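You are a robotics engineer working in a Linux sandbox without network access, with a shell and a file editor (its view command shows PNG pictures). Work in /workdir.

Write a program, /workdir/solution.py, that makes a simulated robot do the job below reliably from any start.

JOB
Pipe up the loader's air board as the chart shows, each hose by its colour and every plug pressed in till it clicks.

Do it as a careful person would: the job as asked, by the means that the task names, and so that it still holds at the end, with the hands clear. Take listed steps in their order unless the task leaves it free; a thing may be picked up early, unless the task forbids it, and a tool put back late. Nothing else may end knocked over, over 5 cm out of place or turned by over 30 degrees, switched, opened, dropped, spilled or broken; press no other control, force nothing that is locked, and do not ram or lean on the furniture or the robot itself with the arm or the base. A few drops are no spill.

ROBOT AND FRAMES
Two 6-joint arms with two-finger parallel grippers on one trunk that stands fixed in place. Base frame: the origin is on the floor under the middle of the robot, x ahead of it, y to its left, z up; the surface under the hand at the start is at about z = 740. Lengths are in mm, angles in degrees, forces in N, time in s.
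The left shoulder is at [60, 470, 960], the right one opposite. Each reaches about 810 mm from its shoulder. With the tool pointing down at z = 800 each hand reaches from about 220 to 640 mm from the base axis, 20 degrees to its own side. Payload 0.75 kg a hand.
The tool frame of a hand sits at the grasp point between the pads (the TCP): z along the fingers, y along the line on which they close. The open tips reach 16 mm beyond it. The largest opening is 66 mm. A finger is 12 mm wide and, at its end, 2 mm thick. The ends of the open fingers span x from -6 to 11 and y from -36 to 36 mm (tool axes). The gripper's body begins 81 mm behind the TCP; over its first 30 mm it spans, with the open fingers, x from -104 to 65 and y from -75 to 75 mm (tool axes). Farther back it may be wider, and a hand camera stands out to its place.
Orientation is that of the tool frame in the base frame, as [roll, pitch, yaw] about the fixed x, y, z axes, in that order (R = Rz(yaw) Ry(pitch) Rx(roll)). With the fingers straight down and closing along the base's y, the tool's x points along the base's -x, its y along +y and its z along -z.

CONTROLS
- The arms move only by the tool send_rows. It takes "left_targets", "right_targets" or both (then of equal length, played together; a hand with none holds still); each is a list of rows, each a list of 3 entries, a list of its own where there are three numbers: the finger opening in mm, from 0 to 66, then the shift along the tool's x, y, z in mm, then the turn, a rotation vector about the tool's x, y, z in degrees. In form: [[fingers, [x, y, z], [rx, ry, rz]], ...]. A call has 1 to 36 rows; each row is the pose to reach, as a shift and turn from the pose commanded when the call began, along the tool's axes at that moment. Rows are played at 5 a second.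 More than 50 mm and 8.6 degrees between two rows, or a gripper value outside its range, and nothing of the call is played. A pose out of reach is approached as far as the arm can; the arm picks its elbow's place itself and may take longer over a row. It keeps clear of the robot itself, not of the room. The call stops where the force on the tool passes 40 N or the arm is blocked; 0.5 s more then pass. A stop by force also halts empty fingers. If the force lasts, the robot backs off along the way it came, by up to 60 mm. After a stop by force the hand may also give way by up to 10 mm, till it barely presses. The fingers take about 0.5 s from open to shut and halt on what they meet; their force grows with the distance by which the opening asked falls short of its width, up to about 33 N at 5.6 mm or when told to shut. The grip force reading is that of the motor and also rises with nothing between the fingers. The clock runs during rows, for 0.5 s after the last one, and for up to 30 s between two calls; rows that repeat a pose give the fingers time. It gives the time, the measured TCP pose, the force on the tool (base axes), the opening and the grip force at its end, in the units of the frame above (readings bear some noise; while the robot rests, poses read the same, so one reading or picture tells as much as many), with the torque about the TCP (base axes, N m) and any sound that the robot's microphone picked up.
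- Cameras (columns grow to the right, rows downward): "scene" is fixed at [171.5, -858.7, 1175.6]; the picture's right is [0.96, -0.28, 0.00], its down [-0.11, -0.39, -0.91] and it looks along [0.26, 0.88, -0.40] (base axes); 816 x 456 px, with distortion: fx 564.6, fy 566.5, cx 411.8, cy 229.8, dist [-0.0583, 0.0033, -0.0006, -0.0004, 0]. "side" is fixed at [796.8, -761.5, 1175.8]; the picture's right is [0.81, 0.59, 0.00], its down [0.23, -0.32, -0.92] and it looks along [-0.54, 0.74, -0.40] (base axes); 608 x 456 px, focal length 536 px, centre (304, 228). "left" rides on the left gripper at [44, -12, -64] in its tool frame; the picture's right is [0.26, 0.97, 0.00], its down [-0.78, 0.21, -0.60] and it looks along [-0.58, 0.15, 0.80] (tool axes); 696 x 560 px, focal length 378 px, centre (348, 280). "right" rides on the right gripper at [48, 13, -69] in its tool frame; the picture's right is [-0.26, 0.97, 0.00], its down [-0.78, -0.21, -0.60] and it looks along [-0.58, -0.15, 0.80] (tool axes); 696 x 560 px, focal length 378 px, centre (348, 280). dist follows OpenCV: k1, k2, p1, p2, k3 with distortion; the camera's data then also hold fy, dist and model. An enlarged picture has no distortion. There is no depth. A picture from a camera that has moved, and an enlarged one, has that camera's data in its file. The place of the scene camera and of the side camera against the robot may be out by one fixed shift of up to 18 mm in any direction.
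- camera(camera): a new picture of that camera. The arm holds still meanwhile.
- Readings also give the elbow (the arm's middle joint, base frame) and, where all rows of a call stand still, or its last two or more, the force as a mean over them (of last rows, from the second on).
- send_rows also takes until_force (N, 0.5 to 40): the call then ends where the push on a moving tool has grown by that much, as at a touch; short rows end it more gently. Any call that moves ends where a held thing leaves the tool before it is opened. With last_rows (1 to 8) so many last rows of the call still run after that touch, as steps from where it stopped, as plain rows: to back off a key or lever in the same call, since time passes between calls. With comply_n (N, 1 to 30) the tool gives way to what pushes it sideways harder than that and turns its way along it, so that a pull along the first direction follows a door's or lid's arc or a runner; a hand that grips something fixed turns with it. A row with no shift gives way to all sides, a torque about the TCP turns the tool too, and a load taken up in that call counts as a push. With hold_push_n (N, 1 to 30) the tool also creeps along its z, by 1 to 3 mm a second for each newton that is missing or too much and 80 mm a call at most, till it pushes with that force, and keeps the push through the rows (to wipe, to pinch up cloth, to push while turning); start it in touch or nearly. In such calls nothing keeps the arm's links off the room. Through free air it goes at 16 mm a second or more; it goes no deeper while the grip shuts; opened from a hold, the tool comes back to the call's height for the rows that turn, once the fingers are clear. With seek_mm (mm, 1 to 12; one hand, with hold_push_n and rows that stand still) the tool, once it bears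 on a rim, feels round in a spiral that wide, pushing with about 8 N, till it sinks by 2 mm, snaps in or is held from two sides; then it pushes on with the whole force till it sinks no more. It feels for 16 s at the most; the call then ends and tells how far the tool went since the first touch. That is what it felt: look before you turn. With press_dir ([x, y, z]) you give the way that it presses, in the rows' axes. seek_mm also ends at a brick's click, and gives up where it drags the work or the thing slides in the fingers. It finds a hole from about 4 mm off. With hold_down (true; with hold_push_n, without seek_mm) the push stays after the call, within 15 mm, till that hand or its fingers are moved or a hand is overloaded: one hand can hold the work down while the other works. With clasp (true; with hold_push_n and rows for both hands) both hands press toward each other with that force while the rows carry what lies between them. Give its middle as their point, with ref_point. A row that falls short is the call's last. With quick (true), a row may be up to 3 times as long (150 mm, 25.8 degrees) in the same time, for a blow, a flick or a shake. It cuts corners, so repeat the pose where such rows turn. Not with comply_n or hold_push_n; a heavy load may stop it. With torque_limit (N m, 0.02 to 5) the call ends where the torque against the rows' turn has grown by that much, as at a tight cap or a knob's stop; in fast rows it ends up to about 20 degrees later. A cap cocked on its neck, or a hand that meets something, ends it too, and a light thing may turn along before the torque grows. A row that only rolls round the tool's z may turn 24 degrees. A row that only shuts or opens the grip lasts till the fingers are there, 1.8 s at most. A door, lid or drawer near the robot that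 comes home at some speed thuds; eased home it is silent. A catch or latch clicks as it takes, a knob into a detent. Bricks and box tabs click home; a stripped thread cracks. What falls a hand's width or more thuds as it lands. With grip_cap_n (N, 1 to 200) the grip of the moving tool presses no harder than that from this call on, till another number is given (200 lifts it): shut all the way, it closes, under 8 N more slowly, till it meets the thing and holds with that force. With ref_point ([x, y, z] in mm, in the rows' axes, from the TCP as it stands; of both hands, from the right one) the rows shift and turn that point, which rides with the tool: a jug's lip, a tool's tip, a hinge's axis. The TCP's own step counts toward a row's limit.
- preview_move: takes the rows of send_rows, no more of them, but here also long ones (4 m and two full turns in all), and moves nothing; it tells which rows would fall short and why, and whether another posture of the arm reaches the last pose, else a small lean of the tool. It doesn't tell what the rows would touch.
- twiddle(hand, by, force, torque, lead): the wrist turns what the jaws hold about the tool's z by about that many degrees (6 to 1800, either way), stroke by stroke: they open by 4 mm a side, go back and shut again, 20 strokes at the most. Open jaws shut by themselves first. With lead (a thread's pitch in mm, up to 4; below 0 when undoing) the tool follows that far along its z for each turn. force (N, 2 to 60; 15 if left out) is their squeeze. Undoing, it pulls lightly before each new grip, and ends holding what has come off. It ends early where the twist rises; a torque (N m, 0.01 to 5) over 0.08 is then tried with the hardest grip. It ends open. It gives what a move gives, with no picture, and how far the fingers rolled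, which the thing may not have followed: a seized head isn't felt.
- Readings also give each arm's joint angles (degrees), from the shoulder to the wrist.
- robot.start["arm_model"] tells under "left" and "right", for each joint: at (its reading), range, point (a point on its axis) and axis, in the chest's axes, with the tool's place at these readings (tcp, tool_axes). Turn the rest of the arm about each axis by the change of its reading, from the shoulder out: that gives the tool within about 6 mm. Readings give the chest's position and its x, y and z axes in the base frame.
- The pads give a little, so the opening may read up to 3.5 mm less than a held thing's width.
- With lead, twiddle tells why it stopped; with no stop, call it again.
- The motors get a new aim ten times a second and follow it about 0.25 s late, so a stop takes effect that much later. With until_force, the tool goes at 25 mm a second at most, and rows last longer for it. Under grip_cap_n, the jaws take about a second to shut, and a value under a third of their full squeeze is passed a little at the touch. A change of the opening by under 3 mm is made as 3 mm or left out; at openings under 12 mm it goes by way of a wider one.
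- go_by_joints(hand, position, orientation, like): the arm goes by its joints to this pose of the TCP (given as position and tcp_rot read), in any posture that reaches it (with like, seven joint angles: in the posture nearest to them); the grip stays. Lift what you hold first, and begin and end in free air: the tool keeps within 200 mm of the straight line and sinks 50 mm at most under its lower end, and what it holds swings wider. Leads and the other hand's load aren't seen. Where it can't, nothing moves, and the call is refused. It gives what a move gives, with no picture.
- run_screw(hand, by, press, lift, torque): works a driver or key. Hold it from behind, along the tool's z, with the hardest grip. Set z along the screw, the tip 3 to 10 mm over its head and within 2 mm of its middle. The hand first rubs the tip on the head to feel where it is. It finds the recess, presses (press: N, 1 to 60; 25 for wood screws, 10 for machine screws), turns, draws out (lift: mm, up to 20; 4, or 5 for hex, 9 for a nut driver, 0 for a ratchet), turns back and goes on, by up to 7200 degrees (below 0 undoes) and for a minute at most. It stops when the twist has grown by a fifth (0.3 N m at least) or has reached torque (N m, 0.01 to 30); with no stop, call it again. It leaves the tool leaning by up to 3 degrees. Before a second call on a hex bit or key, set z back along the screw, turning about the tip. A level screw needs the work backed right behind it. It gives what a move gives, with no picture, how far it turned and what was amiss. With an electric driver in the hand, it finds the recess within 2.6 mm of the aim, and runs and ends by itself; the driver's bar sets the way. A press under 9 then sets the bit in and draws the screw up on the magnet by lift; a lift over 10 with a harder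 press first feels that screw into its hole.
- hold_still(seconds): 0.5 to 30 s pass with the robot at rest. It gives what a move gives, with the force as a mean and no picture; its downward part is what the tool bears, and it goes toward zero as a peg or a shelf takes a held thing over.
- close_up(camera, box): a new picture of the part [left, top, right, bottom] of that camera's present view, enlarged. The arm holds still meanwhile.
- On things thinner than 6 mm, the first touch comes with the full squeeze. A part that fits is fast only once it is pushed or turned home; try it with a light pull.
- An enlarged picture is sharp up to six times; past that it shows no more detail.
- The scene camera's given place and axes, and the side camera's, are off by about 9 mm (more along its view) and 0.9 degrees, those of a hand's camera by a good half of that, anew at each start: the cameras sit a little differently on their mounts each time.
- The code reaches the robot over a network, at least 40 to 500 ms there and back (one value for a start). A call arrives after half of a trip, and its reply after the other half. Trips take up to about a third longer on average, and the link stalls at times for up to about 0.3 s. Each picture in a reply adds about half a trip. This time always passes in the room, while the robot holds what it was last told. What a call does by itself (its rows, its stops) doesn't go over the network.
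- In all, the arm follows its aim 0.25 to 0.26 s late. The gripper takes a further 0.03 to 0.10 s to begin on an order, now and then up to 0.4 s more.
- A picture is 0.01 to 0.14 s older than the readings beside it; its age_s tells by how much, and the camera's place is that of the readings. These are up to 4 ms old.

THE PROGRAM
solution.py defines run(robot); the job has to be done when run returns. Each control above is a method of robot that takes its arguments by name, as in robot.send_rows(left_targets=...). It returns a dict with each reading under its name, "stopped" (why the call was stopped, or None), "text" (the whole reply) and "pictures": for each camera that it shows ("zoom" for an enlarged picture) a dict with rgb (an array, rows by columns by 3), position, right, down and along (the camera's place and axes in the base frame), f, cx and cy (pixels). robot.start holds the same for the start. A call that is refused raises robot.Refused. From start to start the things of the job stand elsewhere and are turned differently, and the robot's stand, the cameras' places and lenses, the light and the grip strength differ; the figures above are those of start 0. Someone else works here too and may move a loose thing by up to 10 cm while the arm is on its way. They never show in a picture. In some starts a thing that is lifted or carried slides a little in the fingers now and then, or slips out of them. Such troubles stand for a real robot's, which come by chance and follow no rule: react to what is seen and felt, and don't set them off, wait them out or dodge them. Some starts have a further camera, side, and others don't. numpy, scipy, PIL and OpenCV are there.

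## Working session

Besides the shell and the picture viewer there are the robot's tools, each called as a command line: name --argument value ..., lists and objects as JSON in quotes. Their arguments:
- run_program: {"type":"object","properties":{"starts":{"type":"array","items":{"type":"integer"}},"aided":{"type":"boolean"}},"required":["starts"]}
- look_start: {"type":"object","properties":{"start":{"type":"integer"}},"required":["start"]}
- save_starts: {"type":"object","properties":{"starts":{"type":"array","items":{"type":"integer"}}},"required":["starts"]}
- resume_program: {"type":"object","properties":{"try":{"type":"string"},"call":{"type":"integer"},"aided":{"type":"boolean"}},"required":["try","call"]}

Start 0 reads:
clock: 0.0
left_position: [398.5, 126.2, 969.9]
left_tcp_rot: [179.4, -0.5, 180.0]
left_wrist_force: [-0.6, 0.7, 1.0]
left_moment: [0.01, 0.03, -0.03]
left_opening: 66.0
left_gripper_force: 0.1
left_joint angles: [45.5, 26.5, 0.0, 69.7, 0.0, 84.6, 45.4]
left_elbow: [191.1, 337.1, 1202.0]
right_position: [357.8, -217.1, 1035.8]
right_tcp_rot: [-179.6, -0.5, -179.8]
right_wrist_force: [-0.2, 0.2, -0.2]
right_moment: [-0.01, -0.02, -0.02]
right_opening: 66.0
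right_gripper_force: 0.1
right_joint angles: [40.3, 6.6, 0.0, 86.4, 0.1, 87.7, 40.1]
right_elbow: [130.9, -408.9, 1251.1]
chest position: [-0.1, 0.1, 959.9]
chest axes: [[1.0, 0.0004, 0.0], [-0.0004, 1.0, 0.0], [0.0, 0.0, 1.0]]
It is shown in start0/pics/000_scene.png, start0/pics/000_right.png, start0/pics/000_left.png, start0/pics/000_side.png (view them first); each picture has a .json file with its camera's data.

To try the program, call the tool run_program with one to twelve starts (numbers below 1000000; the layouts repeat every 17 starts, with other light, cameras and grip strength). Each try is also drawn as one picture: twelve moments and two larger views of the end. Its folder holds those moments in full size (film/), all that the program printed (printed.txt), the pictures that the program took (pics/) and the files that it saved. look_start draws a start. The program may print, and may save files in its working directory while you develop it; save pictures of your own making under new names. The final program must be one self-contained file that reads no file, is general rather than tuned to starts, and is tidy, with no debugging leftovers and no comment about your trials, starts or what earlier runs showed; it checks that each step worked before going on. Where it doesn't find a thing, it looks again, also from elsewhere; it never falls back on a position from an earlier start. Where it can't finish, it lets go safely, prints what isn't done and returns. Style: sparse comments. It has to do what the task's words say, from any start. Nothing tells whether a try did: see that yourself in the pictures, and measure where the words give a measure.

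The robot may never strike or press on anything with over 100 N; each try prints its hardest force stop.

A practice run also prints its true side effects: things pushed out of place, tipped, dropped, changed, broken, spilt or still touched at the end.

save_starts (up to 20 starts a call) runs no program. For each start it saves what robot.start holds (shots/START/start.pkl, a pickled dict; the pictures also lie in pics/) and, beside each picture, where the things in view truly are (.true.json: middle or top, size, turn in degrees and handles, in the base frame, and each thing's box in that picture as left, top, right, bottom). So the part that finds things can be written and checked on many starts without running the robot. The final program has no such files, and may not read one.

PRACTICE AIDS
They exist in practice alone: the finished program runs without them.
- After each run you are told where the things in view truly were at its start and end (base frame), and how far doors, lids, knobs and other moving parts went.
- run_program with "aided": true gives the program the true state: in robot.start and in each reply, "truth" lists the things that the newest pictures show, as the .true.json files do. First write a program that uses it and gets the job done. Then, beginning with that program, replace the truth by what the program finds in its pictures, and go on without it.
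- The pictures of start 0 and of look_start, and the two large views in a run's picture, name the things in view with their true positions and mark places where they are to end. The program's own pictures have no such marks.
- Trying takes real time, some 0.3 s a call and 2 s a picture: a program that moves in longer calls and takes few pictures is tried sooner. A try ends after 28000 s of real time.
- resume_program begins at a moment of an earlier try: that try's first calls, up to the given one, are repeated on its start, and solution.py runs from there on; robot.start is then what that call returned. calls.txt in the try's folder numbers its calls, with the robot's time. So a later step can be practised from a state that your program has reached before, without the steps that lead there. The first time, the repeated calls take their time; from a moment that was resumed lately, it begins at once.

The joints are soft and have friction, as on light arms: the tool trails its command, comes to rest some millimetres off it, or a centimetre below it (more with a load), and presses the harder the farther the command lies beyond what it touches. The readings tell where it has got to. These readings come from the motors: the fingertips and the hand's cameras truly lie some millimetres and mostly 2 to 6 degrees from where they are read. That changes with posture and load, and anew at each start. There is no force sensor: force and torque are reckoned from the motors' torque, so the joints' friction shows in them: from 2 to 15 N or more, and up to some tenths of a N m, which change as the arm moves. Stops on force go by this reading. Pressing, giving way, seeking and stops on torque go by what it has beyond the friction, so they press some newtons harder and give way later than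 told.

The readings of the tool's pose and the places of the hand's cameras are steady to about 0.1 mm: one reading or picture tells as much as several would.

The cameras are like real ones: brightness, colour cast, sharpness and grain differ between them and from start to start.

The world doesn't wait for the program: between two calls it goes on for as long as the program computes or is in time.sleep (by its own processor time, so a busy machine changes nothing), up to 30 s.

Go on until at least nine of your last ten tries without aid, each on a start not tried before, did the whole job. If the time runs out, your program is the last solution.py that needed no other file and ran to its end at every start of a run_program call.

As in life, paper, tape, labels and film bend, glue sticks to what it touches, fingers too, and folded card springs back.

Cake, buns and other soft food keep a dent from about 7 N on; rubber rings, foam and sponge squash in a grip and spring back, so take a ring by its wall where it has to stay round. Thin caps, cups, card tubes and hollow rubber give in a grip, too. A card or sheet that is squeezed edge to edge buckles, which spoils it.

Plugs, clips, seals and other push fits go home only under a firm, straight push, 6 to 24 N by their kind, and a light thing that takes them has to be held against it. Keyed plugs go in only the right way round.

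```bash
cd /workdir; ls -laR . | head -60; cat start0/pics/*.json; nproc; free -g
```

```text
.:
total 16
drwxr-xr-x  4 agent agent 4096 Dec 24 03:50 .
drwxr-xr-x 22 root  root  4096 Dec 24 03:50 ..
drwxr-xr-x  2 agent agent 4096 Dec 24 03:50 pics
drwxr-xr-x  3 agent agent 4096 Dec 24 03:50 start0

./pics:
total 8
drwxr-xr-x 2 agent agent 4096 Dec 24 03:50 .
drwxr-xr-x 4 agent agent 4096 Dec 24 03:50 ..

./start0:
total 12
drwxr-xr-x 3 agent agent 4096 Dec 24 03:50 .
drwxr-xr-x 4 agent agent 4096 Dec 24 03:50 ..
drwxr-xr-x 2 agent agent 4096 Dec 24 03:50 pics

./start0/pics:
total 2060
drwxr-xr-x 2 agent agent   4096 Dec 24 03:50 .
drwxr-xr-x 3 agent agent   4096 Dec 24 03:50 ..
-rw-r--r-- 1 agent agent    192 Jan  1  1970 000_left.json
-rw-r--r-- 1 agent agent 586009 Jan  1  1970 000_left.png
-rw-r--r-- 1 agent agent    199 Jan  1  1970 000_right.json
-rw-r--r-- 1 agent agent 542651 Jan  1  1970 000_right.png
-rw-r--r-- 1 agent agent    276 Jan  1  1970 000_scene.json
-rw-r--r-- 1 agent agent 546047 Jan  1  1970 000_scene.png
-rw-r--r-- 1 agent agent    195 Jan  1  1970 000_side.json
-rw-r--r-- 1 agent agent 398001 Jan  1  1970 000_side.png
{"position": [355.3, 114.2, 1033.5], "right": [-0.255, 0.9668, 0.0136], "down": [0.7799, 0.1974, 0.594], "along": [0.5716, 0.162, -0.8043], "f": 378.1, "cx": 348.0, "cy": 280.0, "age_s": 0.03}{"position": [310.3, -203.5, 1106.5], "right": [0.2529, 0.9675, -0.0068], "down": [0.7807, -0.1999, 0.5921], "along": [0.5715, -0.1551, -0.8059], "f": 378.1, "cx": 348.0, "cy": 280.0, "age_s": 0.024}{"position": [171.5, -858.7, 1175.6], "right": [0.9602, -0.2794, 0.0], "down": [-0.113, -0.3881, -0.9147], "along": [0.2556, 0.8782, -0.4042], "f": 564.6, "cx": 411.8, "cy": 229.8, "fy": 566.5, "dist": [-0.0583, 0.0033, -0.0006, -0.0004, 0], "model":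 "radial", "age_s": 0.054}{"position": [796.8, -761.5, 1175.8], "right": [0.8081, 0.589, 0.0], "down": [0.2348, -0.3222, -0.9171], "along": [-0.5402, 0.7411, -0.3987], "f": 536.5, "cx": 304.0, "cy": 228.0, "age_s": 0.038}2
               total        used        free      shared  buff/cache   available
Mem:               3           0           3           0           0           3
Swap:              0           0           0
```

View /workdir/start0/pics/000_scene.png

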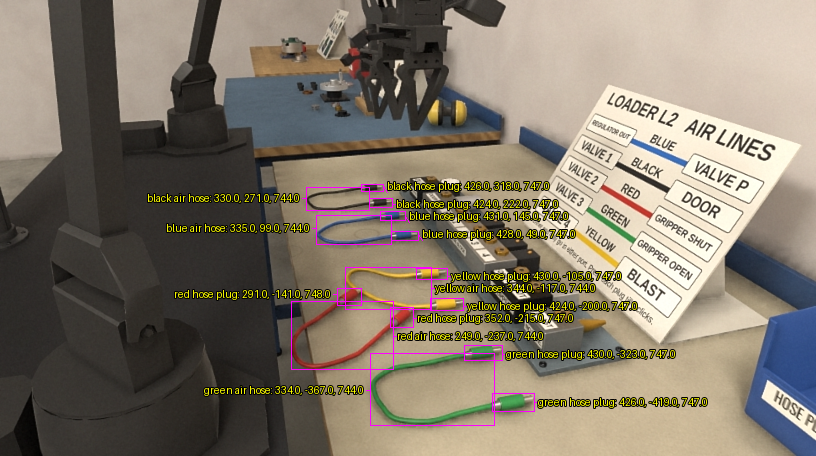

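View /workdir/start0/pics/000_right.png

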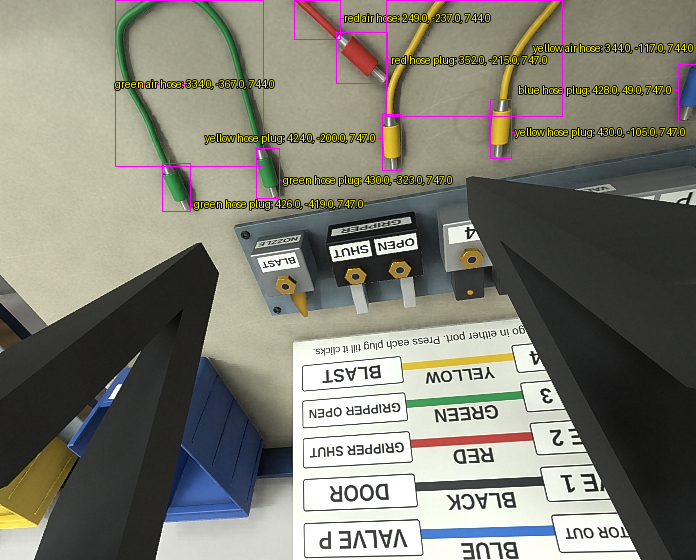

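View /workdir/start0/pics/000_left.png

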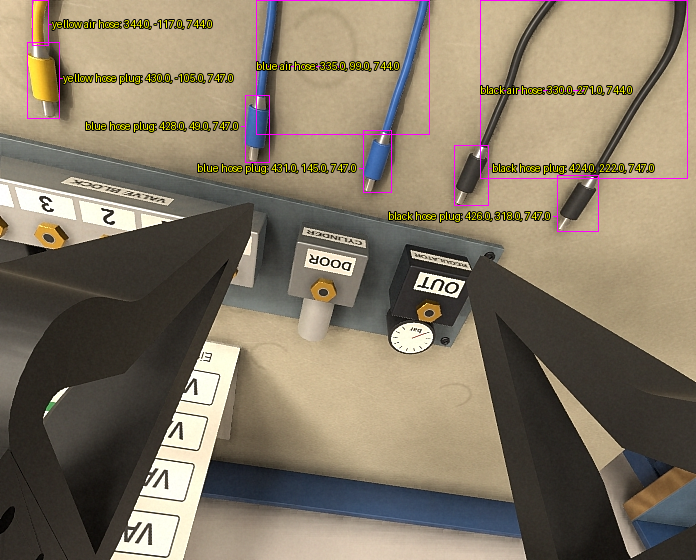

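View /workdir/start0/pics/000_side.png

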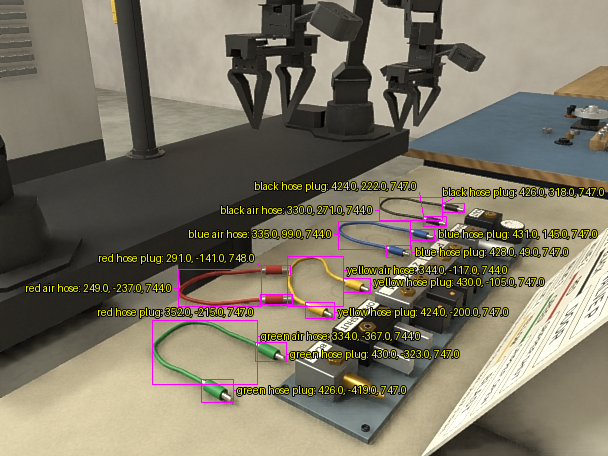

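save_starts --starts '[0,1,2,3,4,5,6,7,8,9,10,11,12,13,14,15,16,17,18,19]'

```text
shots/0: start.pkl, pics/000_scene.true.json, pics/000_right.true.json, pics/000_left.true.json, pics/000_side.true.json
shots/1: start.pkl, pics/000_scene.true.json, pics/000_right.true.json, pics/000_left.true.json, pics/000_side.true.json
shots/2: start.pkl, pics/000_scene.true.json, pics/000_right.true.json, pics/000_left.true.json, pics/000_side.true.json
shots/3: start.pkl, pics/000_scene.true.json, pics/000_right.true.json, pics/000_left.true.json, pics/000_side.true.json
shots/4: start.pkl, pics/000_scene.true.json, pics/000_right.true.json, pics/000_left.true.json, pics/000_side.true.json
shots/5: start.pkl, pics/000_scene.true.json, pics/000_right.true.json, pics/000_left.true.json, pics/000_side.true.json
shots/6: start.pkl, pics/000_scene.true.json, pics/000_right.true.json, pics/000_left.true.json, pics/000_side.true.json
shots/7: start.pkl, pics/000_scene.true.json, pics/000_right.true.json, pics/000_left.true.json, pics/000_side.true.json
shots/8: start.pkl, pics/000_scene.true.json, pics/000_right.true.json, pics/000_left.true.json, pics/000_side.true.json
shots/9: start.pkl, pics/000_scene.true.json, pics/000_right.true.json, pics/000_left.true.json, pics/000_side.true.json
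shots/10: start.pkl, pics/000_scene.true.json, pics/000_right.true.json, pics/000_left.true.json, pics/000_side.true.json
shots/11: start.pkl, pics/000_scene.true.json, pics/000_right.true.json, pics/000_left.true.json, pics/000_side.true.json
shots/12: start.pkl, pics/000_scene.true.json, pics/000_right.true.json, pics/000_left.true.json, pics/000_side.true.json
shots/13: start.pkl, pics/000_scene.true.json, pics/000_right.true.json, pics/000_left.true.json, pics/000_side.true.json
shots/14: start.pkl, pics/000_scene.true.json, pics/000_right.true.json, pics/000_left.true.json, pics/000_side.true.json
shots/15: start.pkl, pics/000_scene.true.json, pics/000_right.true.json, pics/000_left.true.json, pics/000_side.true.json
shots/16: start.pkl, pics/000_scene.true.json, pics/000_right.true.json, pics/000_left.true.json, pics/000_side.true.json
shots/17: start.pkl, pics/000_scene.true.json, pics/000_right.true.json, pics/000_left.true.json, pics/000_side.true.json
shots/18: start.pkl, pics/000_scene.true.json, pics/000_right.true.json, pics/000_left.true.json, pics/000_side.true.json
shots/19: start.pkl, pics/000_scene.true.json, pics/000_right.true.json, pics/000_left.true.json, pics/000_side.true.json
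```

```bash
cd /workdir; ls shots shots/0 shots/0/pics; cat shots/0/pics/*scene.true.json; python3 -c "
import pickle
d=pickle.load(open('shots/0/start.pkl','rb'))
for k,v in d.items():
    if k!='pictures': print(k,v)
print({k:list(v) for k,v in d['pictures'].items()})
"; python3 -V; pip list 2>/dev/null; fc-list | head -30
```

```text
shots:
0
1
10
11
12
13
14
15
16
17
18
19
2
3
4
5
6
7
8
9

shots/0:
pics
start.pkl

shots/0/pics:
000_left.json
000_left.png
000_left.true.json
000_right.json
000_right.png
000_right.true.json
000_scene.json
000_scene.png
000_scene.true.json
000_side.json
000_side.png
000_side.true.json
{"time_s": 0.0, "things": [{"name": "blue air hose", "centre": [335.0, 99.0, 744.0], "corners": [[289.0, 70.0, 743.0], [406.0, 49.0, 747.0], [409.0, 145.0, 747.0], [294.0, 129.0, 743.0]], "top_z": 747.0, "box": [316, 215, 391, 244]}, {"name": "blue hose plug", "centre": [431.0, 145.0, 747.0], "size": [15.0, 15.0, 49.0], "yaw": -92.0, "tilt": 90, "foot_top_z": [740.0, 755.0], "box": [380, 211, 405, 220]}, {"name": "blue hose plug", "centre": [428.0, 49.0, 747.0], "size": [15.0, 15.0, 49.0], "yaw": -92.0, "tilt": 90, "foot_top_z": [740.0, 755.0], "box": [391, 231, 418, 240]}, {"name": "black air hose", "centre": [330.0, 271.0, 744.0], "corners": [[283.0, 304.0, 743.0], [289.0, 236.0, 743.0], [402.0, 222.0, 747.0], [403.0, 318.0, 747.0]], "top_z": 747.0, "box": [306, 187, 369, 210]}, {"name": "black hose plug", "centre": [426.0, 318.0, 747.0], "size": [15.0, 15.0, 49.0], "yaw": -91.0, "tilt": 90, "foot_top_z": [740.0, 755.0], "box": [361, 184, 383, 191]}, {"name": "black hose plug", "centre": [424.0, 222.0, 747.0], "size": [15.0, 15.0, 49.0], "yaw": -91.0, "tilt": 90, "foot_top_z": [740.0, 755.0], "box": [369, 198, 392, 207]}, {"name": "red air hose", "centre":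 [249.0, -237.0, 744.0], "corners": [[199.0, -236.0, 743.0], [226.0, -289.0, 743.0], [335.0, -229.0, 747.0], [274.0, -155.0, 747.0]], "top_z": 747.0, "box": [291, 301, 393, 369]}, {"name": "red hose plug", "centre": [291.0, -141.0, 748.0], "size": [15.0, 15.0, 49.0], "yaw": -51.0, "tilt": 90, "foot_top_z": [740.0, 755.0], "box": [337, 288, 361, 305]}, {"name": "red hose plug", "centre": [352.0, -215.0, 747.0], "size": [15.0, 15.0, 49.0], "yaw": -51.0, "tilt": 90, "foot_top_z": [740.0, 755.0], "box": [390, 307, 413, 327]}, {"name": "green air hose", "centre": [334.0, -367.0, 744.0], "corners": [[292.0, -402.0, 743.0], [404.0, -418.0, 747.0], [408.0, -322.0, 747.0], [287.0, -333.0, 743.0]], "top_z": 747.0, "box": [370, 353, 494, 425]}, {"name": "green hose plug", "centre": [430.0, -323.0, 747.0], "size": [15.0, 15.0, 49.0], "yaw": -92.0, "tilt": 90, "foot_top_z": [740.0, 755.0], "box": [464, 345, 502, 360]}, {"name": "green hose plug", "centre": [426.0, -419.0, 747.0], "size": [15.0, 15.0, 49.0], "yaw": -92.0, "tilt": 90, "foot_top_z": [740.0, 755.0], "box": [492, 393, 534, 411]}, {"name": "yellow air hose", "centre": [344.0, -117.0, 744.0], "corners": [[298.0, -90.0, 743.0], [402.0, -199.0, 747.0], [408.0, -103.0, 747.0], [316.0, -54.0, 743.0]], "top_z": 747.0, "box": [345, 267, 431, 309]}, {"name": "yellow hose plug", "centre": [430.0, -105.0, 747.0], "size": [15.0, 15.0, 49.0], "yaw": -94.0, "tilt": 90, "foot_top_z": [740.0, 755.0], "box": [416, 268, 447, 279]}, {"name": "yellow hose plug", "centre": [424.0, -200.0, 747.0], "size": [15.0, 15.0, 49.0], "yaw": -94.0, "tilt": 90, "foot_top_z": [740.0, 755.0], "box": [430, 298, 463, 310]}]}stopped None
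text clock: 0.0
left_position: [398.5, 126.2, 969.9]
left_tcp_rot: [179.4, -0.5, 180.0]
left_wrist_force: [-0.6, 0.7, 1.0]
left_moment: [0.01, 0.03, -0.03]
left_opening: 66.0
left_gripper_force: 0.1
left_joint angles: [45.5, 26.5, 0.0, 69.7, 0.0, 84.6, 45.4]
left_elbow: [191.1, 337.1, 1202.0]
right_position: [357.8, -217.1, 1035.8]
right_tcp_rot: [-179.6, -0.5, -179.8]
right_wrist_force: [-0.2, 0.2, -0.2]
right_moment: [-0.01, -0.02, -0.02]
right_opening: 66.0
right_gripper_force: 0.1
right_joint angles: [40.3, 6.6, 0.0, 86.4, 0.1, 87.7, 40.1]
right_elbow: [130.9, -408.9, 1251.1]
chest position: [-0.1, 0.1, 959.9]
chest axes: [[1.0, 0.0004, 0.0], [-0.0004, 1.0, 0.0], [0.0, 0.0, 1.0]]
clock 0.0
left_position [398.5, 126.2, 969.9]
left_tcp_rot [179.4, -0.5, 180.0]
left_wrist_force [-0.6, 0.7, 1.0]
left_moment [0.01, 0.03, -0.03]
left_opening 66.0
left_gripper_force 0.1
left_joint angles [45.5, 26.5, 0.0, 69.7, 0.0, 84.6, 45.4]
left_elbow [191.1, 337.1, 1202.0]
right_position [357.8, -217.1, 1035.8]
right_tcp_rot [-179.6, -0.5, -179.8]
right_wrist_force [-0.2, 0.2, -0.2]
right_moment [-0.01, -0.02, -0.02]
right_opening 66.0
right_gripper_force 0.1
right_joint angles [40.3, 6.6, 0.0, 86.4, 0.1, 87.7, 40.1]
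right_elbow [130.9, -408.9, 1251.1]
chest position [-0.1, 0.1, 959.9]
chest axes [[1.0, 0.0004, 0.0], [-0.0004, 1.0, 0.0], [0.0, 0.0, 1.0]]
arm_model {'left': {'at': [45.47, 26.5, 0.0, 69.68, -0.03, 84.63, 45.43], 'range': [[-175.0, 175.0], [-104.0, 70.0], [0.0, 0.0], [2.0, 178.0], [-175.0, 175.0], [-105.0, 126.0], [-175.0, 175.0]], 'point': [[60.0, 470.0, -48.0], [60.0, 470.0, 0.0], [60.0, 470.0, 0.0], [191.2, 336.6, 241.9], [330.7, 194.8, 220.3], [400.4, 123.9, 209.6], [399.4, 125.0, 104.8]], 'axis': [[0.0, 0.0, -1.0], [0.7129, 0.7012, 0.0], [0.0, 0.0, 0.0], [0.7129, 0.7012, 0.0], [-0.6971, 0.7088, 0.1078], [0.713, 0.7012, 0.0006], [0.0096, -0.0106, 0.9999]], 'slides': [False, False, False, False, False, False, False], 'tcp': [398.6, 126.0, 9.8], 'tool_axes': [[-1.0, 0.0001, 0.0088], [0.0001, 0.9999, 0.0106], [-0.0088, 0.0106, -0.9999]]}, 'right': {'at': [40.33, 6.55, 0.0, 86.43, 0.08, 87.69, 40.07], 'range': [[-175.0, 175.0], [-104.0, 70.0], [0.0, 0.0], [2.0, 178.0], [-175.0, 175.0], [-105.0, 126.0], [-175.0, 175.0]], 'point': [[60.0, -470.0, -48.1], [60.0, -470.0, 0.0], [60.0, -470.0, 0.0], [131.2, -409.5, 291.2], [283.5, -280.3, 280.8], [359.6, -215.7, 275.6], [358.6, -216.4, 170.9]], 'axis': [[0.0, 0.0, 1.0], [-0.6472, 0.7623, 0.0], [0.0, 0.0, 0.0], [-0.6472, 0.7623, 0.0], [0.7613, 0.6463, -0.0521], [-0.6471, 0.7624, 0.0013], [-0.0099, -0.0067, -0.9999]], 'slides': [False, False, False, False, False, False, False], 'tcp': [357.7, -217.0, 75.9], 'tool_axes': [[-1.0, -0.0037, 0.0092], [-0.0038, 1.0, -0.0067], [-0.0091, -0.0067, -0.9999]]}}
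{'scene': ['position', 'right', 'down', 'along', 'f', 'cx', 'cy', 'fy', 'dist', 'model', 'age_s', 'rgb'], 'right': ['position', 'right', 'down', 'along', 'f', 'cx', 'cy', 'age_s', 'rgb'], 'left': ['position', 'right', 'down', 'along', 'f', 'cx', 'cy', 'age_s', 'rgb'], 'side': ['position', 'right', 'down', 'along', 'f', 'cx', 'cy', 'age_s', 'rgb']}
Python 3.13.15bash: fc-list: command not found
```

View /workdir/tmp/sc0.png

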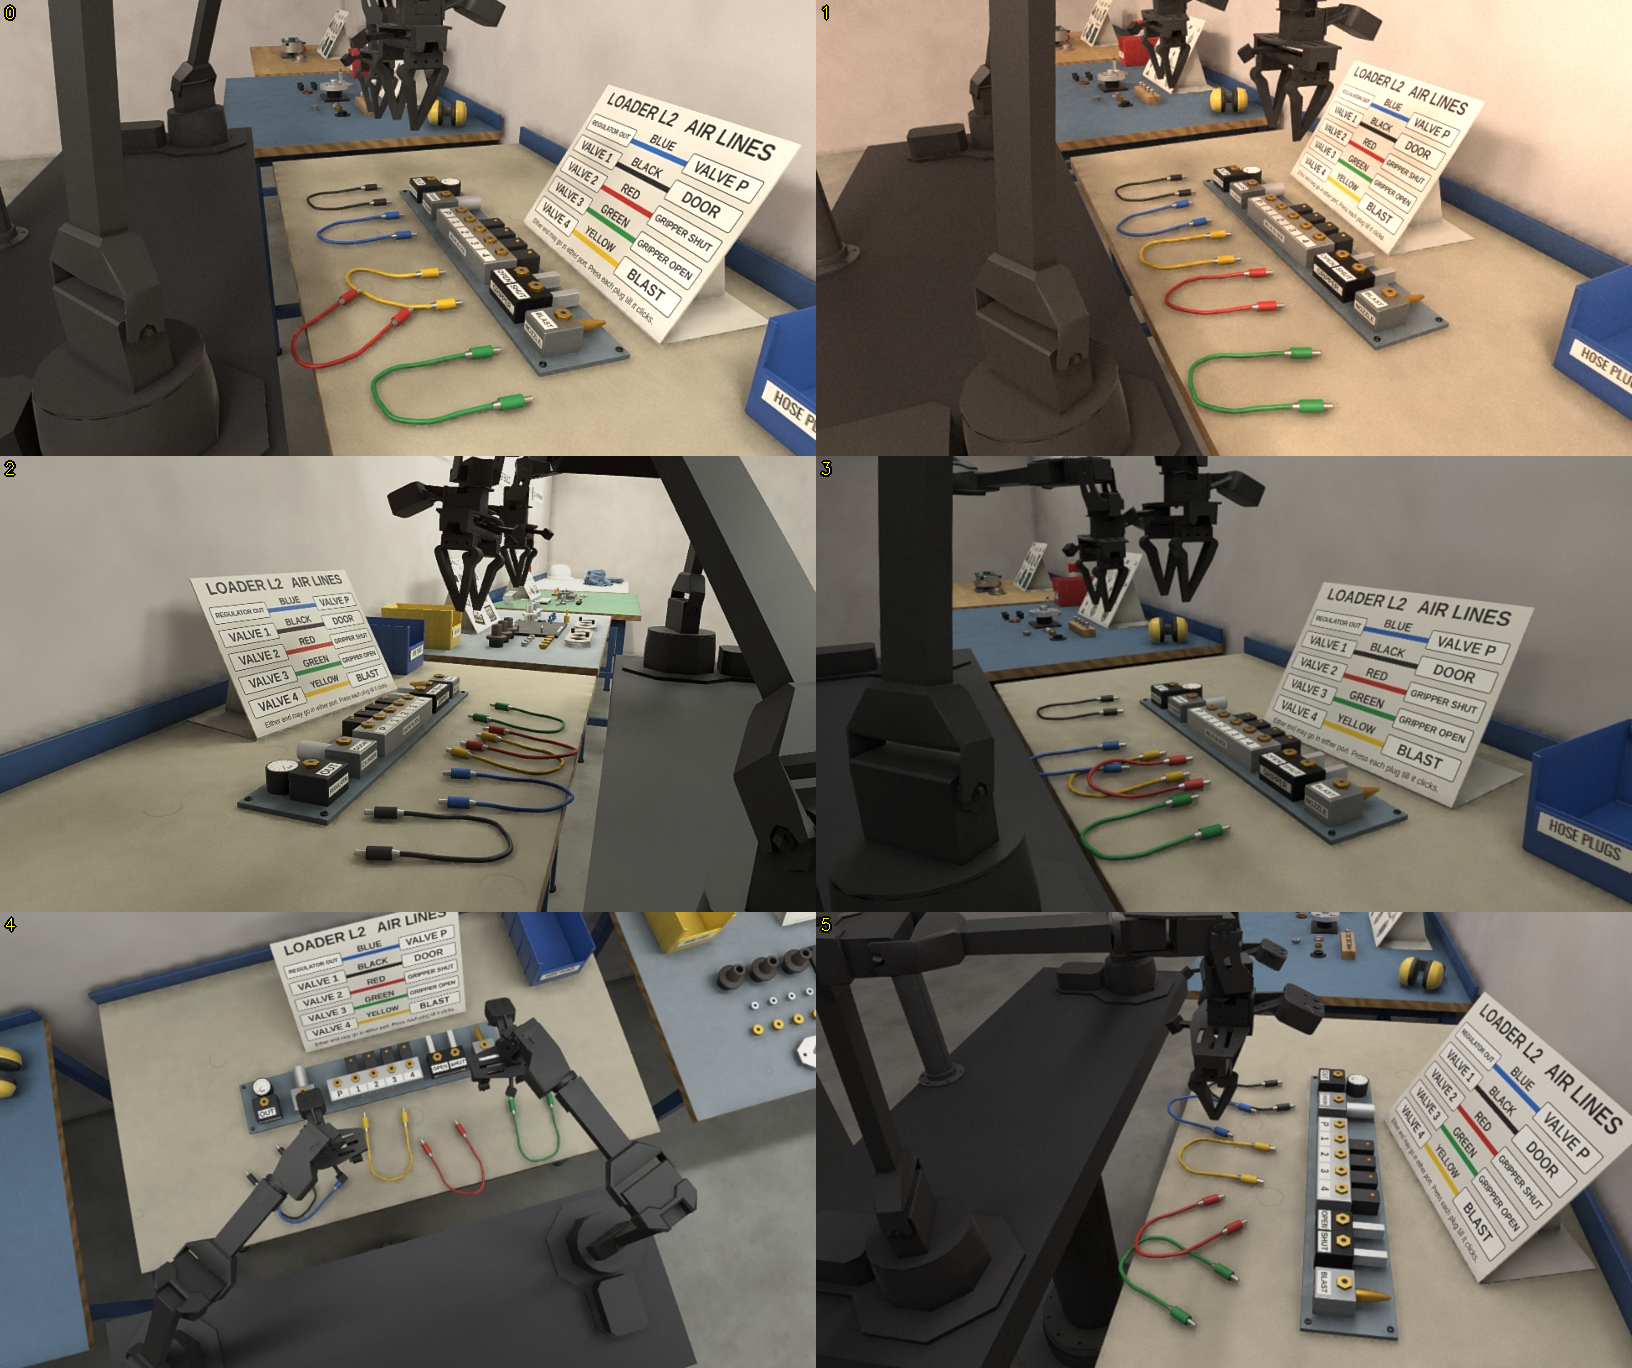

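View /workdir/tmp/sc1.png

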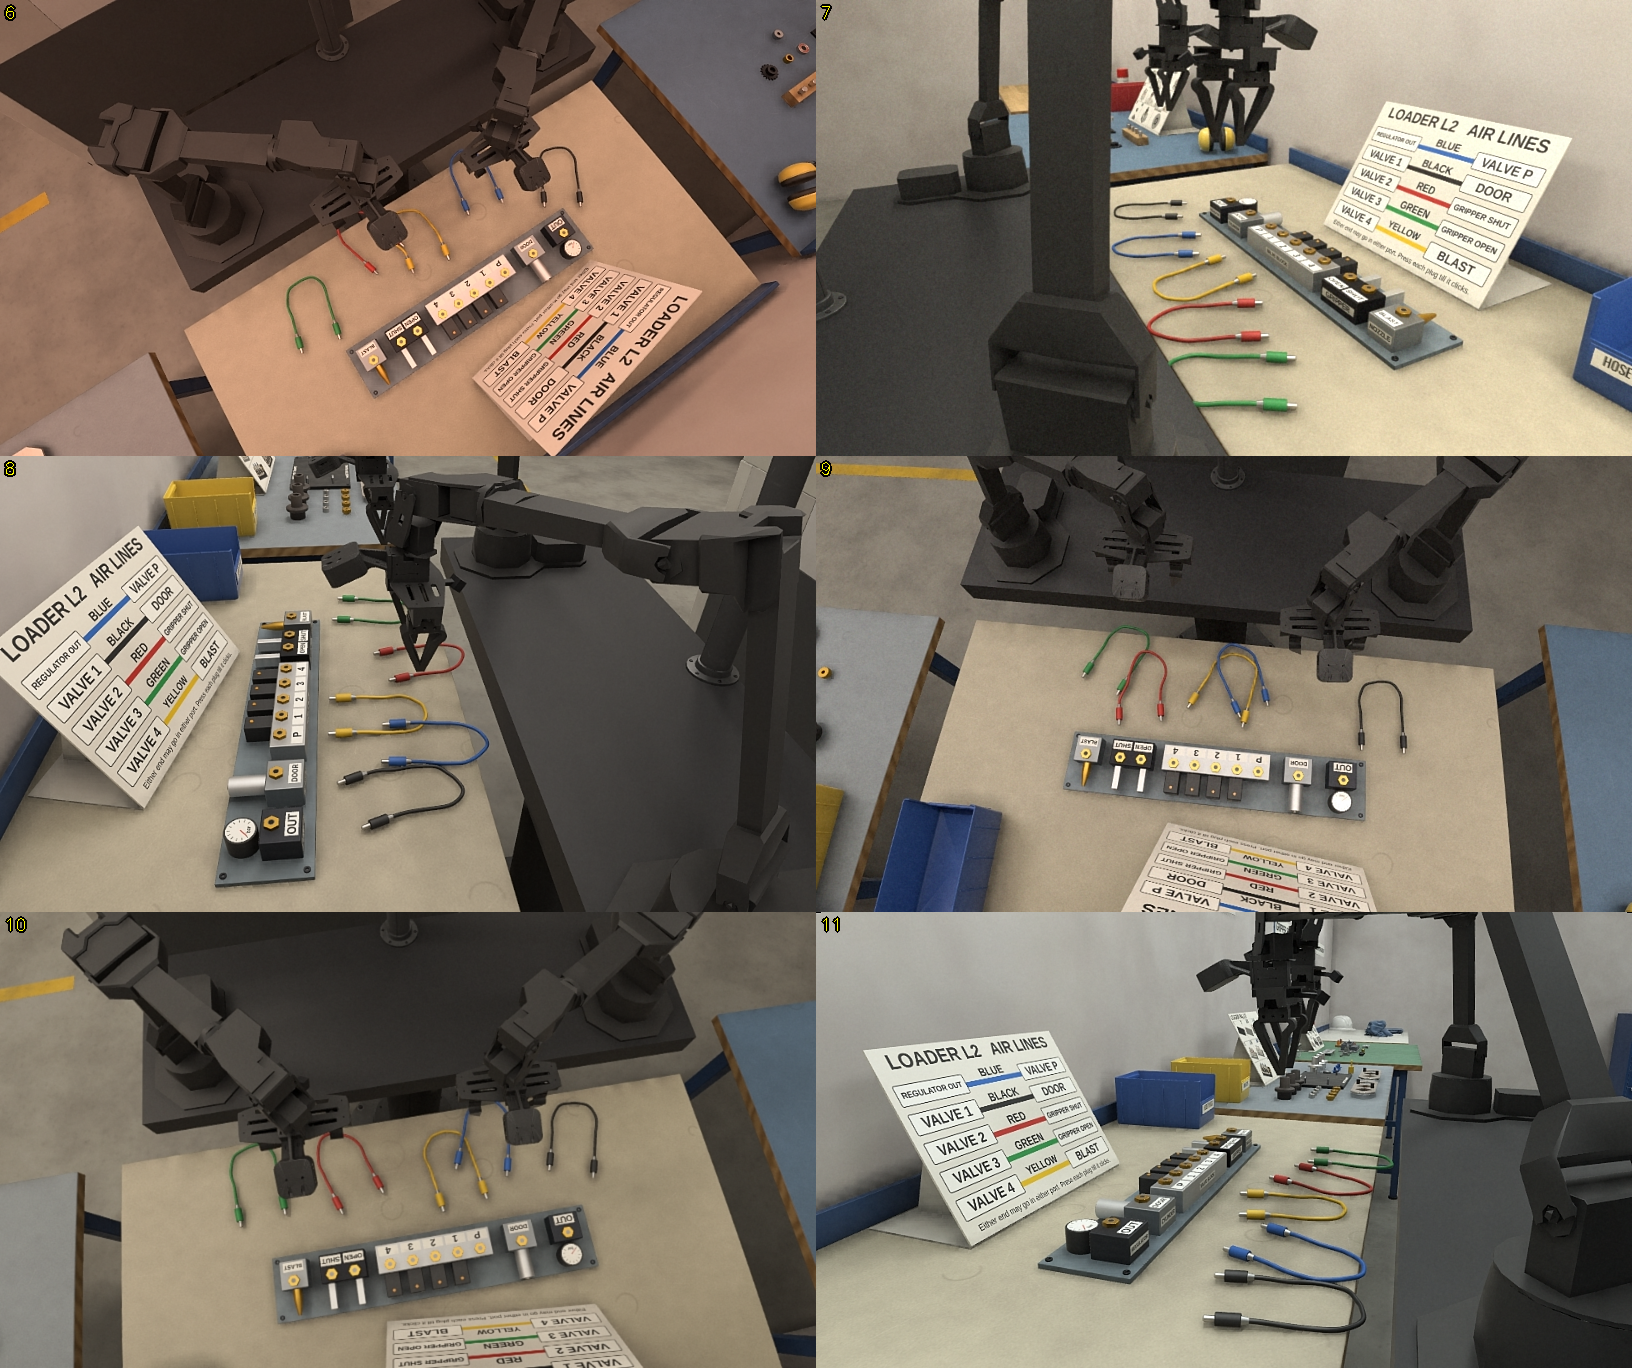

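View /workdir/tmp/sc2.png

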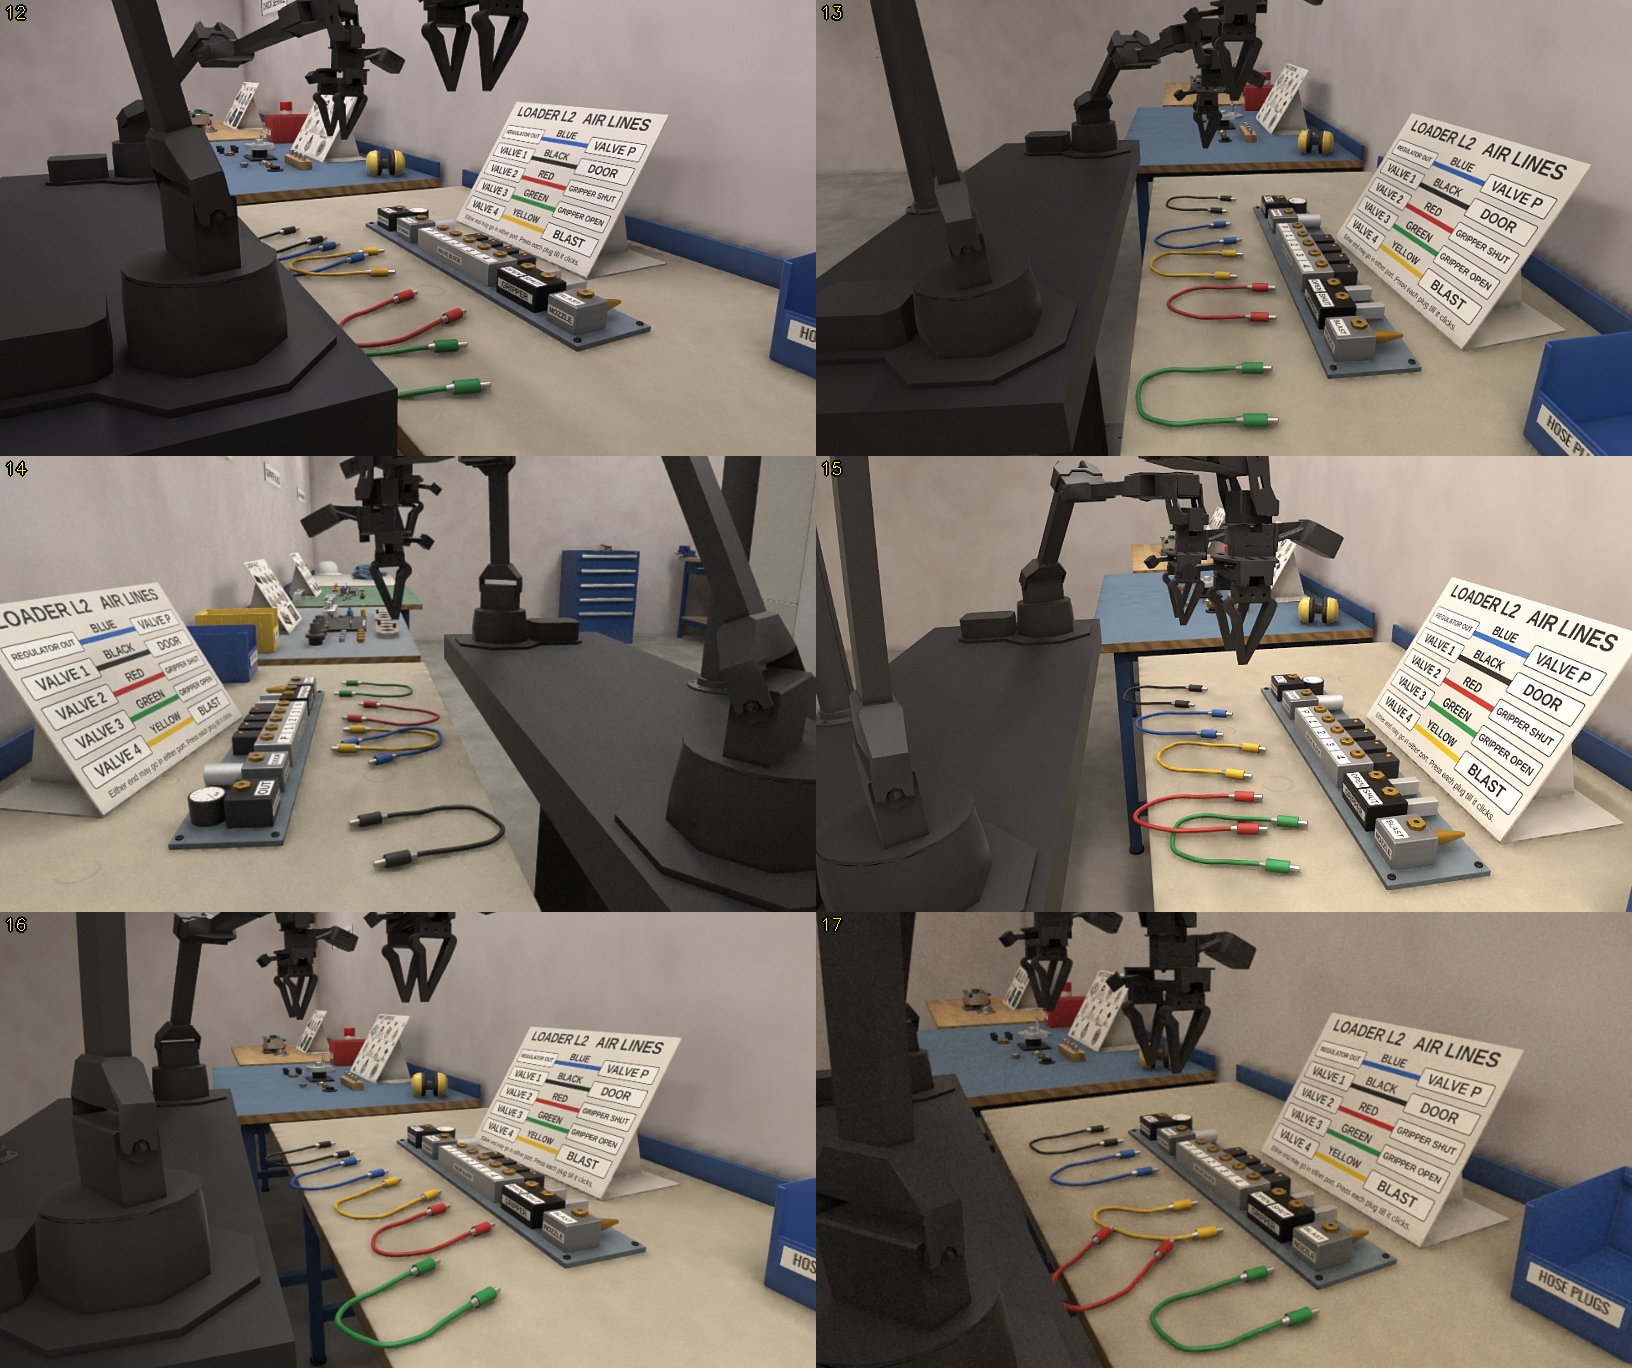

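```bash
cd /workdir; python3 -c "
import json,pickle
for k in range(20):
    T={}
    for c in ['scene','side','left','right']:
        for t in json.load(open(f'shots/{k}/pics/000_{c}.true.json'))['things']:
            T[(t['name'],tuple(t.get('centre',[0])))]=t
    d=pickle.load(open(f'shots/{k}/start.pkl','rb'))
    print(k,d['pictures']['scene']['position'],d['pictures']['left']['f'],d['pictures']['right']['f'],d['chest position'],d['left_position'],d['right_position'])
    print('   ',' | '.join('%s %d %d %d y%d t%s'%(n[:3],*c,t['yaw']+90,t['tilt']) for (n,c),t in sorted(T.items()) if 'plug' in n), [n for n,c in T if 'hose' not in n])
"
cat > solution.py <<'E'
def run(robot):
    robot.close_up(camera='side', box=[200,0,380,135])
    robot.close_up(camera='side', box=[260,290,420,410])
    robot.close_up(camera='right', box=[230,190,430,350])
    robot.close_up(camera='right', box=[370,80,520,200])
    r=robot.close_up(camera='left', box=[280,210,480,370])
    print({k:v for k,v in r['pictures']['zoom'].items() if k!='rgb'}, r['pictures']['zoom']['rgb'].shape, list(r), list(r['pictures']))
    r=robot.send_rows(right_targets=[[15,[0,0,0],[0,0,0]]]*3)
    print(r['text'], list(r), list(r['pictures']))
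    r=robot.camera(camera='right')
    print(r['text'], list(r), list(r['pictures']))
    r=robot.preview_move(right_targets=[[15,[0,0,0],[0,0,170]]])
    print(r)
E
```

```text
0 [ 171.5 -858.7 1175.6] 378.1 378.1 [-0.1, 0.1, 959.9] [398.5, 126.2, 969.9] [357.8, -217.1, 1035.8]
    bla 424 222 747 y-1 t90 | bla 426 318 747 y-1 t90 | blu 428 49 747 y-2 t90 | blu 431 145 747 y-2 t90 | gre 426 -419 747 y-2 t90 | gre 430 -323 747 y-2 t90 | red 291 -141 748 y39 t90 | red 352 -215 747 y39 t90 | yel 424 -200 747 y-4 t90 | yel 430 -105 747 y-4 t90 []
1 [  67.3 -847.6 1217.1] 378.1 378.1 [-0.2, 0.1, 959.9] [344.9, 81.9, 1039.0] [399.1, -249.7, 1032.6]
    bla 419 227 747 y-7 t90 | bla 431 322 747 y-7 t90 | blu 394 172 747 y2 t90 | blu 397 76 747 y2 t90 | gre 346 -439 747 y-23 t90 | gre 383 -351 747 y-23 t90 | red 390 -236 747 y-17 t90 | red 418 -144 747 y-17 t90 | yel 387 -84 747 y-14 t90 | yel 411 10 747 y-14 t90 []
2 [ 155.1  733.8 1056.9] 378.1 378.1 [-0.0, -0.1, 959.9] [353.1, 29.9, 1006.8] [368.7, -386.1, 1006.3]
    bla 395 226 747 y18 t90 | bla 425 135 747 y18 t90 | blu 350 74 747 y14 t90 | blu 373 -19 747 y14 t90 | gre 389 -392 747 y-13 t90 | gre 411 -299 747 y-13 t90 | red 366 -236 747 y-7 t90 | red 382 -142 748 y-7 t90 | yel 369 -194 747 y-14 t90 | yel 396 -101 747 y-15 t90 []
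3 [  84.6 -860.5 1116.9] 378.1 378.1 [0.0, -0.0, 959.8] [347.6, 68.1, 998.6] [364.5, -204.8, 1042.4]
    bla 401 230 747 y-13 t90 | bla 424 323 747 y-14 t90 | blu 318 -44 748 y-16 t87 | blu 345 50 747 y-15 t90 | gre 365 -290 747 y-1 t90 | gre 367 -194 747 y-1 t90 | red 404 -158 748 y-10 t92 | red 420 -63 747 y-10 t90 | yel 389 -119 747 y0 t90 | yel 390 -23 747 y-1 t90 []
4 [ 100.   -55.7 2113.3] 378.1 378.1 [0.2, -0.0, 960.0] [352.9, 28.7, 997.1] [414.8, -327.8, 1047.5]
    bla 421 246 747 y28 t90 | bla 465 160 747 y28 t90 | blu 358 42 747 y-55 t90 | blu 437 98 748 y-55 t86 | gre 422 -505 747 y-6 t90 | gre 433 -410 747 y-6 t90 | red 384 -176 747 y14 t90 | red 407 -269 747 y14 t90 | yel 472 -146 747 y-8 t90 | yel 484 -51 747 y-8 t90 []
5 [ 492.  -896.1 1400.2] 378.1 378.1 [-0.0, 0.1, 960.1] [351.4, 40.6, 969.4] [412.1, -310.9, 1033.4]
    bla 446 187 747 y19 t90 | bla 477 96 747 y19 t90 | blu 363 -6 747 y-22 t90 | blu 400 83 747 y-23 t90 | gre 369 -431 747 y-30 t90 | gre 417 -348 747 y-30 t90 | red 373 -197 747 y32 t90 | red 419 -254 748 y43 t87 | yel 432 -138 747 y-9 t90 | yel 447 -43 747 y-9 t90 []
6 [ 555.3 -238.1 1780.3] 378.1 378.1 [0.1, 0.1, 960.0] [342.9, 89.2, 1012.0] [304.9, -179.7, 1078.2]
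    bla 432 253 747 y-33 t90 | bla 484 334 747 y-33 t90 | blu 339 67 747 y-13 t90 | blu 361 161 747 y-13 t90 | gre 406 -466 747 y-12 t90 | gre 427 -372 747 y-13 t90 | red 317 -131 747 y15 t90 | red 342 -223 747 y15 t90 | yel 389 -137 747 y-11 t90 | yel 408 -43 747 y-12 t90 []
7 [  20.6 -751.8 1170.8] 378.1 378.1 [0.1, 0.1, 960.0] [368.8, 196.6, 1032.4] [320.2, -152.0, 1045.4]
    bla 418 338 747 y-28 t90 | bla 462 422 747 y-28 t90 | blu 369 128 747 y-26 t90 | blu 411 215 747 y-26 t90 | gre 303 -324 747 y-32 t90 | gre 353 -243 747 y-32 t90 | red 346 -181 747 y-24 t90 | red 385 -94 747 y-24 t90 | yel 407 80 747 y9 t90 | yel 422 -15 747 y9 t90 []
8 [ 423.8  731.5 1405.6] 378.1 378.1 [0.1, 0.0, 959.8] [332.7, 121.4, 994.3] [353.1, -224.6, 1016.0]
    bla 392 197 747 y20 t90 | bla 425 107 747 y20 t90 | blu 345 -15 748 y-3 t87 | blu 353 76 747 y-5 t90 | gre 416 -472 747 y-8 t90 | gre 429 -377 747 y-8 t90 | red 323 -148 747 y14 t90 | red 347 -241 747 y14 t90 | yel 436 -97 747 y-1 t90 | yel 438 -1 747 y-1 t90 []
9 [ 698.8   97.4 1747.7] 378.1 378.1 [0.1, 0.2, 960.0] [355.8, 220.6, 1040.9] [276.2, -87.8, 1084.3]
    bla 432 466 747 y1 t90 | bla 433 370 747 y1 t90 | blu 352 146 747 y17 t90 | blu 388 81 748 y28 t89 | gre 327 -281 747 y-22 t90 | gre 362 -192 747 y-22 t90 | red 413 -92 747 y11 t90 | red 431 -186 747 y10 t90 | yel 377 -21 747 y-25 t90 | yel 409 102 747 y-10 t90 []
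10 [ 631.4 -114.8 1773.1] 378.1 378.1 [-0.2, 0.0, 960.0] [341.5, 94.5, 1026.4] [352.8, -225.2, 1068.1]
    bla 374 236 747 y-20 t90 | bla 406 327 747 y-20 t90 | blu 337 39 748 y-23 t87 | blu 370 142 747 y-17 t90 | gre 370 -345 747 y6 t90 | gre 381 -441 747 y7 t90 | red 361 -139 747 y18 t90 | red 391 -231 747 y18 t90 | yel 410 80 747 y7 t90 | yel 421 -16 747 y7 t90 []
11 [ 177.1  833.3 1065.2] 378.1 378.1 [0.1, -0.1, 960.1] [348.5, 60.2, 990.7] [362.2, -209.0, 1028.3]
    bla 345 328 747 y11 t90 | bla 363 234 747 y11 t90 | blu 345 80 747 y-18 t90 | blu 376 171 747 y-18 t90 | gre 333 -285 747 y6 t90 | gre 343 -380 747 y6 t90 | red 355 -240 747 y-19 t90 | red 386 -149 747 y-19 t90 | yel 390 34 747 y15 t90 | yel 414 -59 747 y15 t90 []
12 [   3.8 -934.5 1062.5] 378.1 378.1 [-0.0, 0.0, 959.9] [354.1, -12.2, 968.8] [349.1, -420.7, 1062.9]
    bla 314 189 747 y17 t90 | bla 342 98 747 y17 t90 | blu 351 48 747 y15 t90 | blu 372 -40 747 y17 t90 | gre 311 -499 747 y-17 t90 | gre 340 -407 747 y-18 t90 | red 366 -240 747 y17 t90 | red 394 -332 747 y17 t90 | yel 378 -129 748 y-22 t89 | yel 409 -17 747 y-12 t90 []
13 [  296.8 -1005.8  1160.1] 378.1 378.1 [0.1, -0.1, 959.9] [353.4, -6.7, 967.5] [372.7, -335.0, 1098.1]
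    bla 389 160 747 y-20 t90 | bla 421 251 747 y-20 t90 | blu 388 67 747 y8 t90 | blu 401 -28 747 y8 t90 | gre 375 -551 747 y-6 t90 | gre 386 -456 747 y-6 t90 | red 416 -332 747 y-10 t90 | red 432 -237 747 y-10 t90 | yel 372 -187 747 y-13 t90 | yel 394 -93 747 y-13 t90 []
14 [ 389.   848.7 1076.6] 378.1 378.1 [-0.1, 0.1, 959.9] [344.6, 79.7, 990.8] [309.8, -171.7, 1082.7]
    bla 354 330 747 y17 t90 | bla 383 238 747 y17 t90 | blu 361 43 747 y31 t90 | blu 415 -32 748 y33 t89 | gre 421 -446 747 y-7 t90 | gre 433 -351 747 y-7 t90 | red 378 -260 747 y-18 t90 | red 408 -169 747 y-18 t90 | yel 403 -104 747 y-6 t90 | yel 419 -9 748 y-6 t89 []
15 [ 285.3 -914.7 1162.7] 378.1 378.1 [-0.2, -0.1, 960.0] [353.1, 24.8, 967.8] [384.3, -291.0, 1000.2]
    bla 356 168 747 y-23 t90 | bla 393 256 747 y-23 t90 | blu 390 14 747 y-20 t90 | blu 422 104 747 y-20 t90 | gre 420 -373 747 y-22 t90 | gre 456 -284 747 y-22 t90 | red 400 -291 748 y-7 t87 | red 411 -209 747 y-15 t90 | yel 410 -142 747 y-26 t90 | yel 453 -56 747 y-26 t90 []
16 [ 151.5 -926.1 1059.7] 378.1 378.1 [0.1, -0.1, 960.1] [286.3, 46.9, 1051.9] [386.4, -285.4, 1076.8]
    bla 365 249 747 y13 t90 | bla 386 155 747 y13 t90 | blu 386 94 747 y18 t90 | blu 416 3 747 y19 t90 | gre 364 -375 747 y22 t90 | gre 401 -463 747 y22 t90 | red 452 -206 747 y19 t90 | red 483 -296 747 y19 t90 | yel 424 -56 747 y26 t90 | yel 466 -142 747 y26 t90 []
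17 [  96.9 -853.  1117.9] 378.1 378.1 [-0.0, -0.0, 960.1] [286.1, 48.3, 1049.0] [350.7, -227.3, 1009.3]
    bla 424 222 747 y-1 t90 | bla 426 318 747 y-1 t90 | blu 428 49 747 y-2 t90 | blu 431 145 747 y-2 t90 | gre 426 -419 747 y-2 t90 | gre 430 -323 747 y-2 t90 | red 291 -141 748 y39 t90 | red 352 -215 747 y39 t90 | yel 424 -200 747 y-4 t90 | yel 430 -105 747 y-4 t90 []
18 [  93.4  773.8 1064.1] 378.1 378.1 [0.1, -0.0, 960.1] [347.0, 71.6, 1003.7] [353.1, -223.9, 1048.0]
    bla 419 227 747 y-7 t90 | bla 431 322 747 y-7 t90 | blu 394 172 747 y2 t90 | blu 397 76 747 y2 t90 | gre 346 -439 747 y-23 t90 | gre 383 -351 747 y-23 t90 | red 390 -236 747 y-17 t90 | red 418 -144 747 y-17 t90 | yel 387 -84 747 y-14 t90 | yel 411 10 747 y-14 t90 []
19 [  73.6 -822.2 1382.5] 378.1 378.1 [-0.1, 0.0, 960.1] [353.8, 7.6, 968.1] [413.6, -370.2, 1078.5]
    bla 395 226 747 y18 t90 | bla 425 135 747 y18 t90 | blu 350 74 747 y14 t90 | blu 373 -19 747 y14 t90 | gre 389 -392 747 y-13 t90 | gre 411 -299 747 y-13 t90 | red 366 -236 747 y-7 t90 | red 382 -142 748 y-7 t90 | yel 369 -194 747 y-14 t90 | yel 396 -101 747 y-15 t90 []
```

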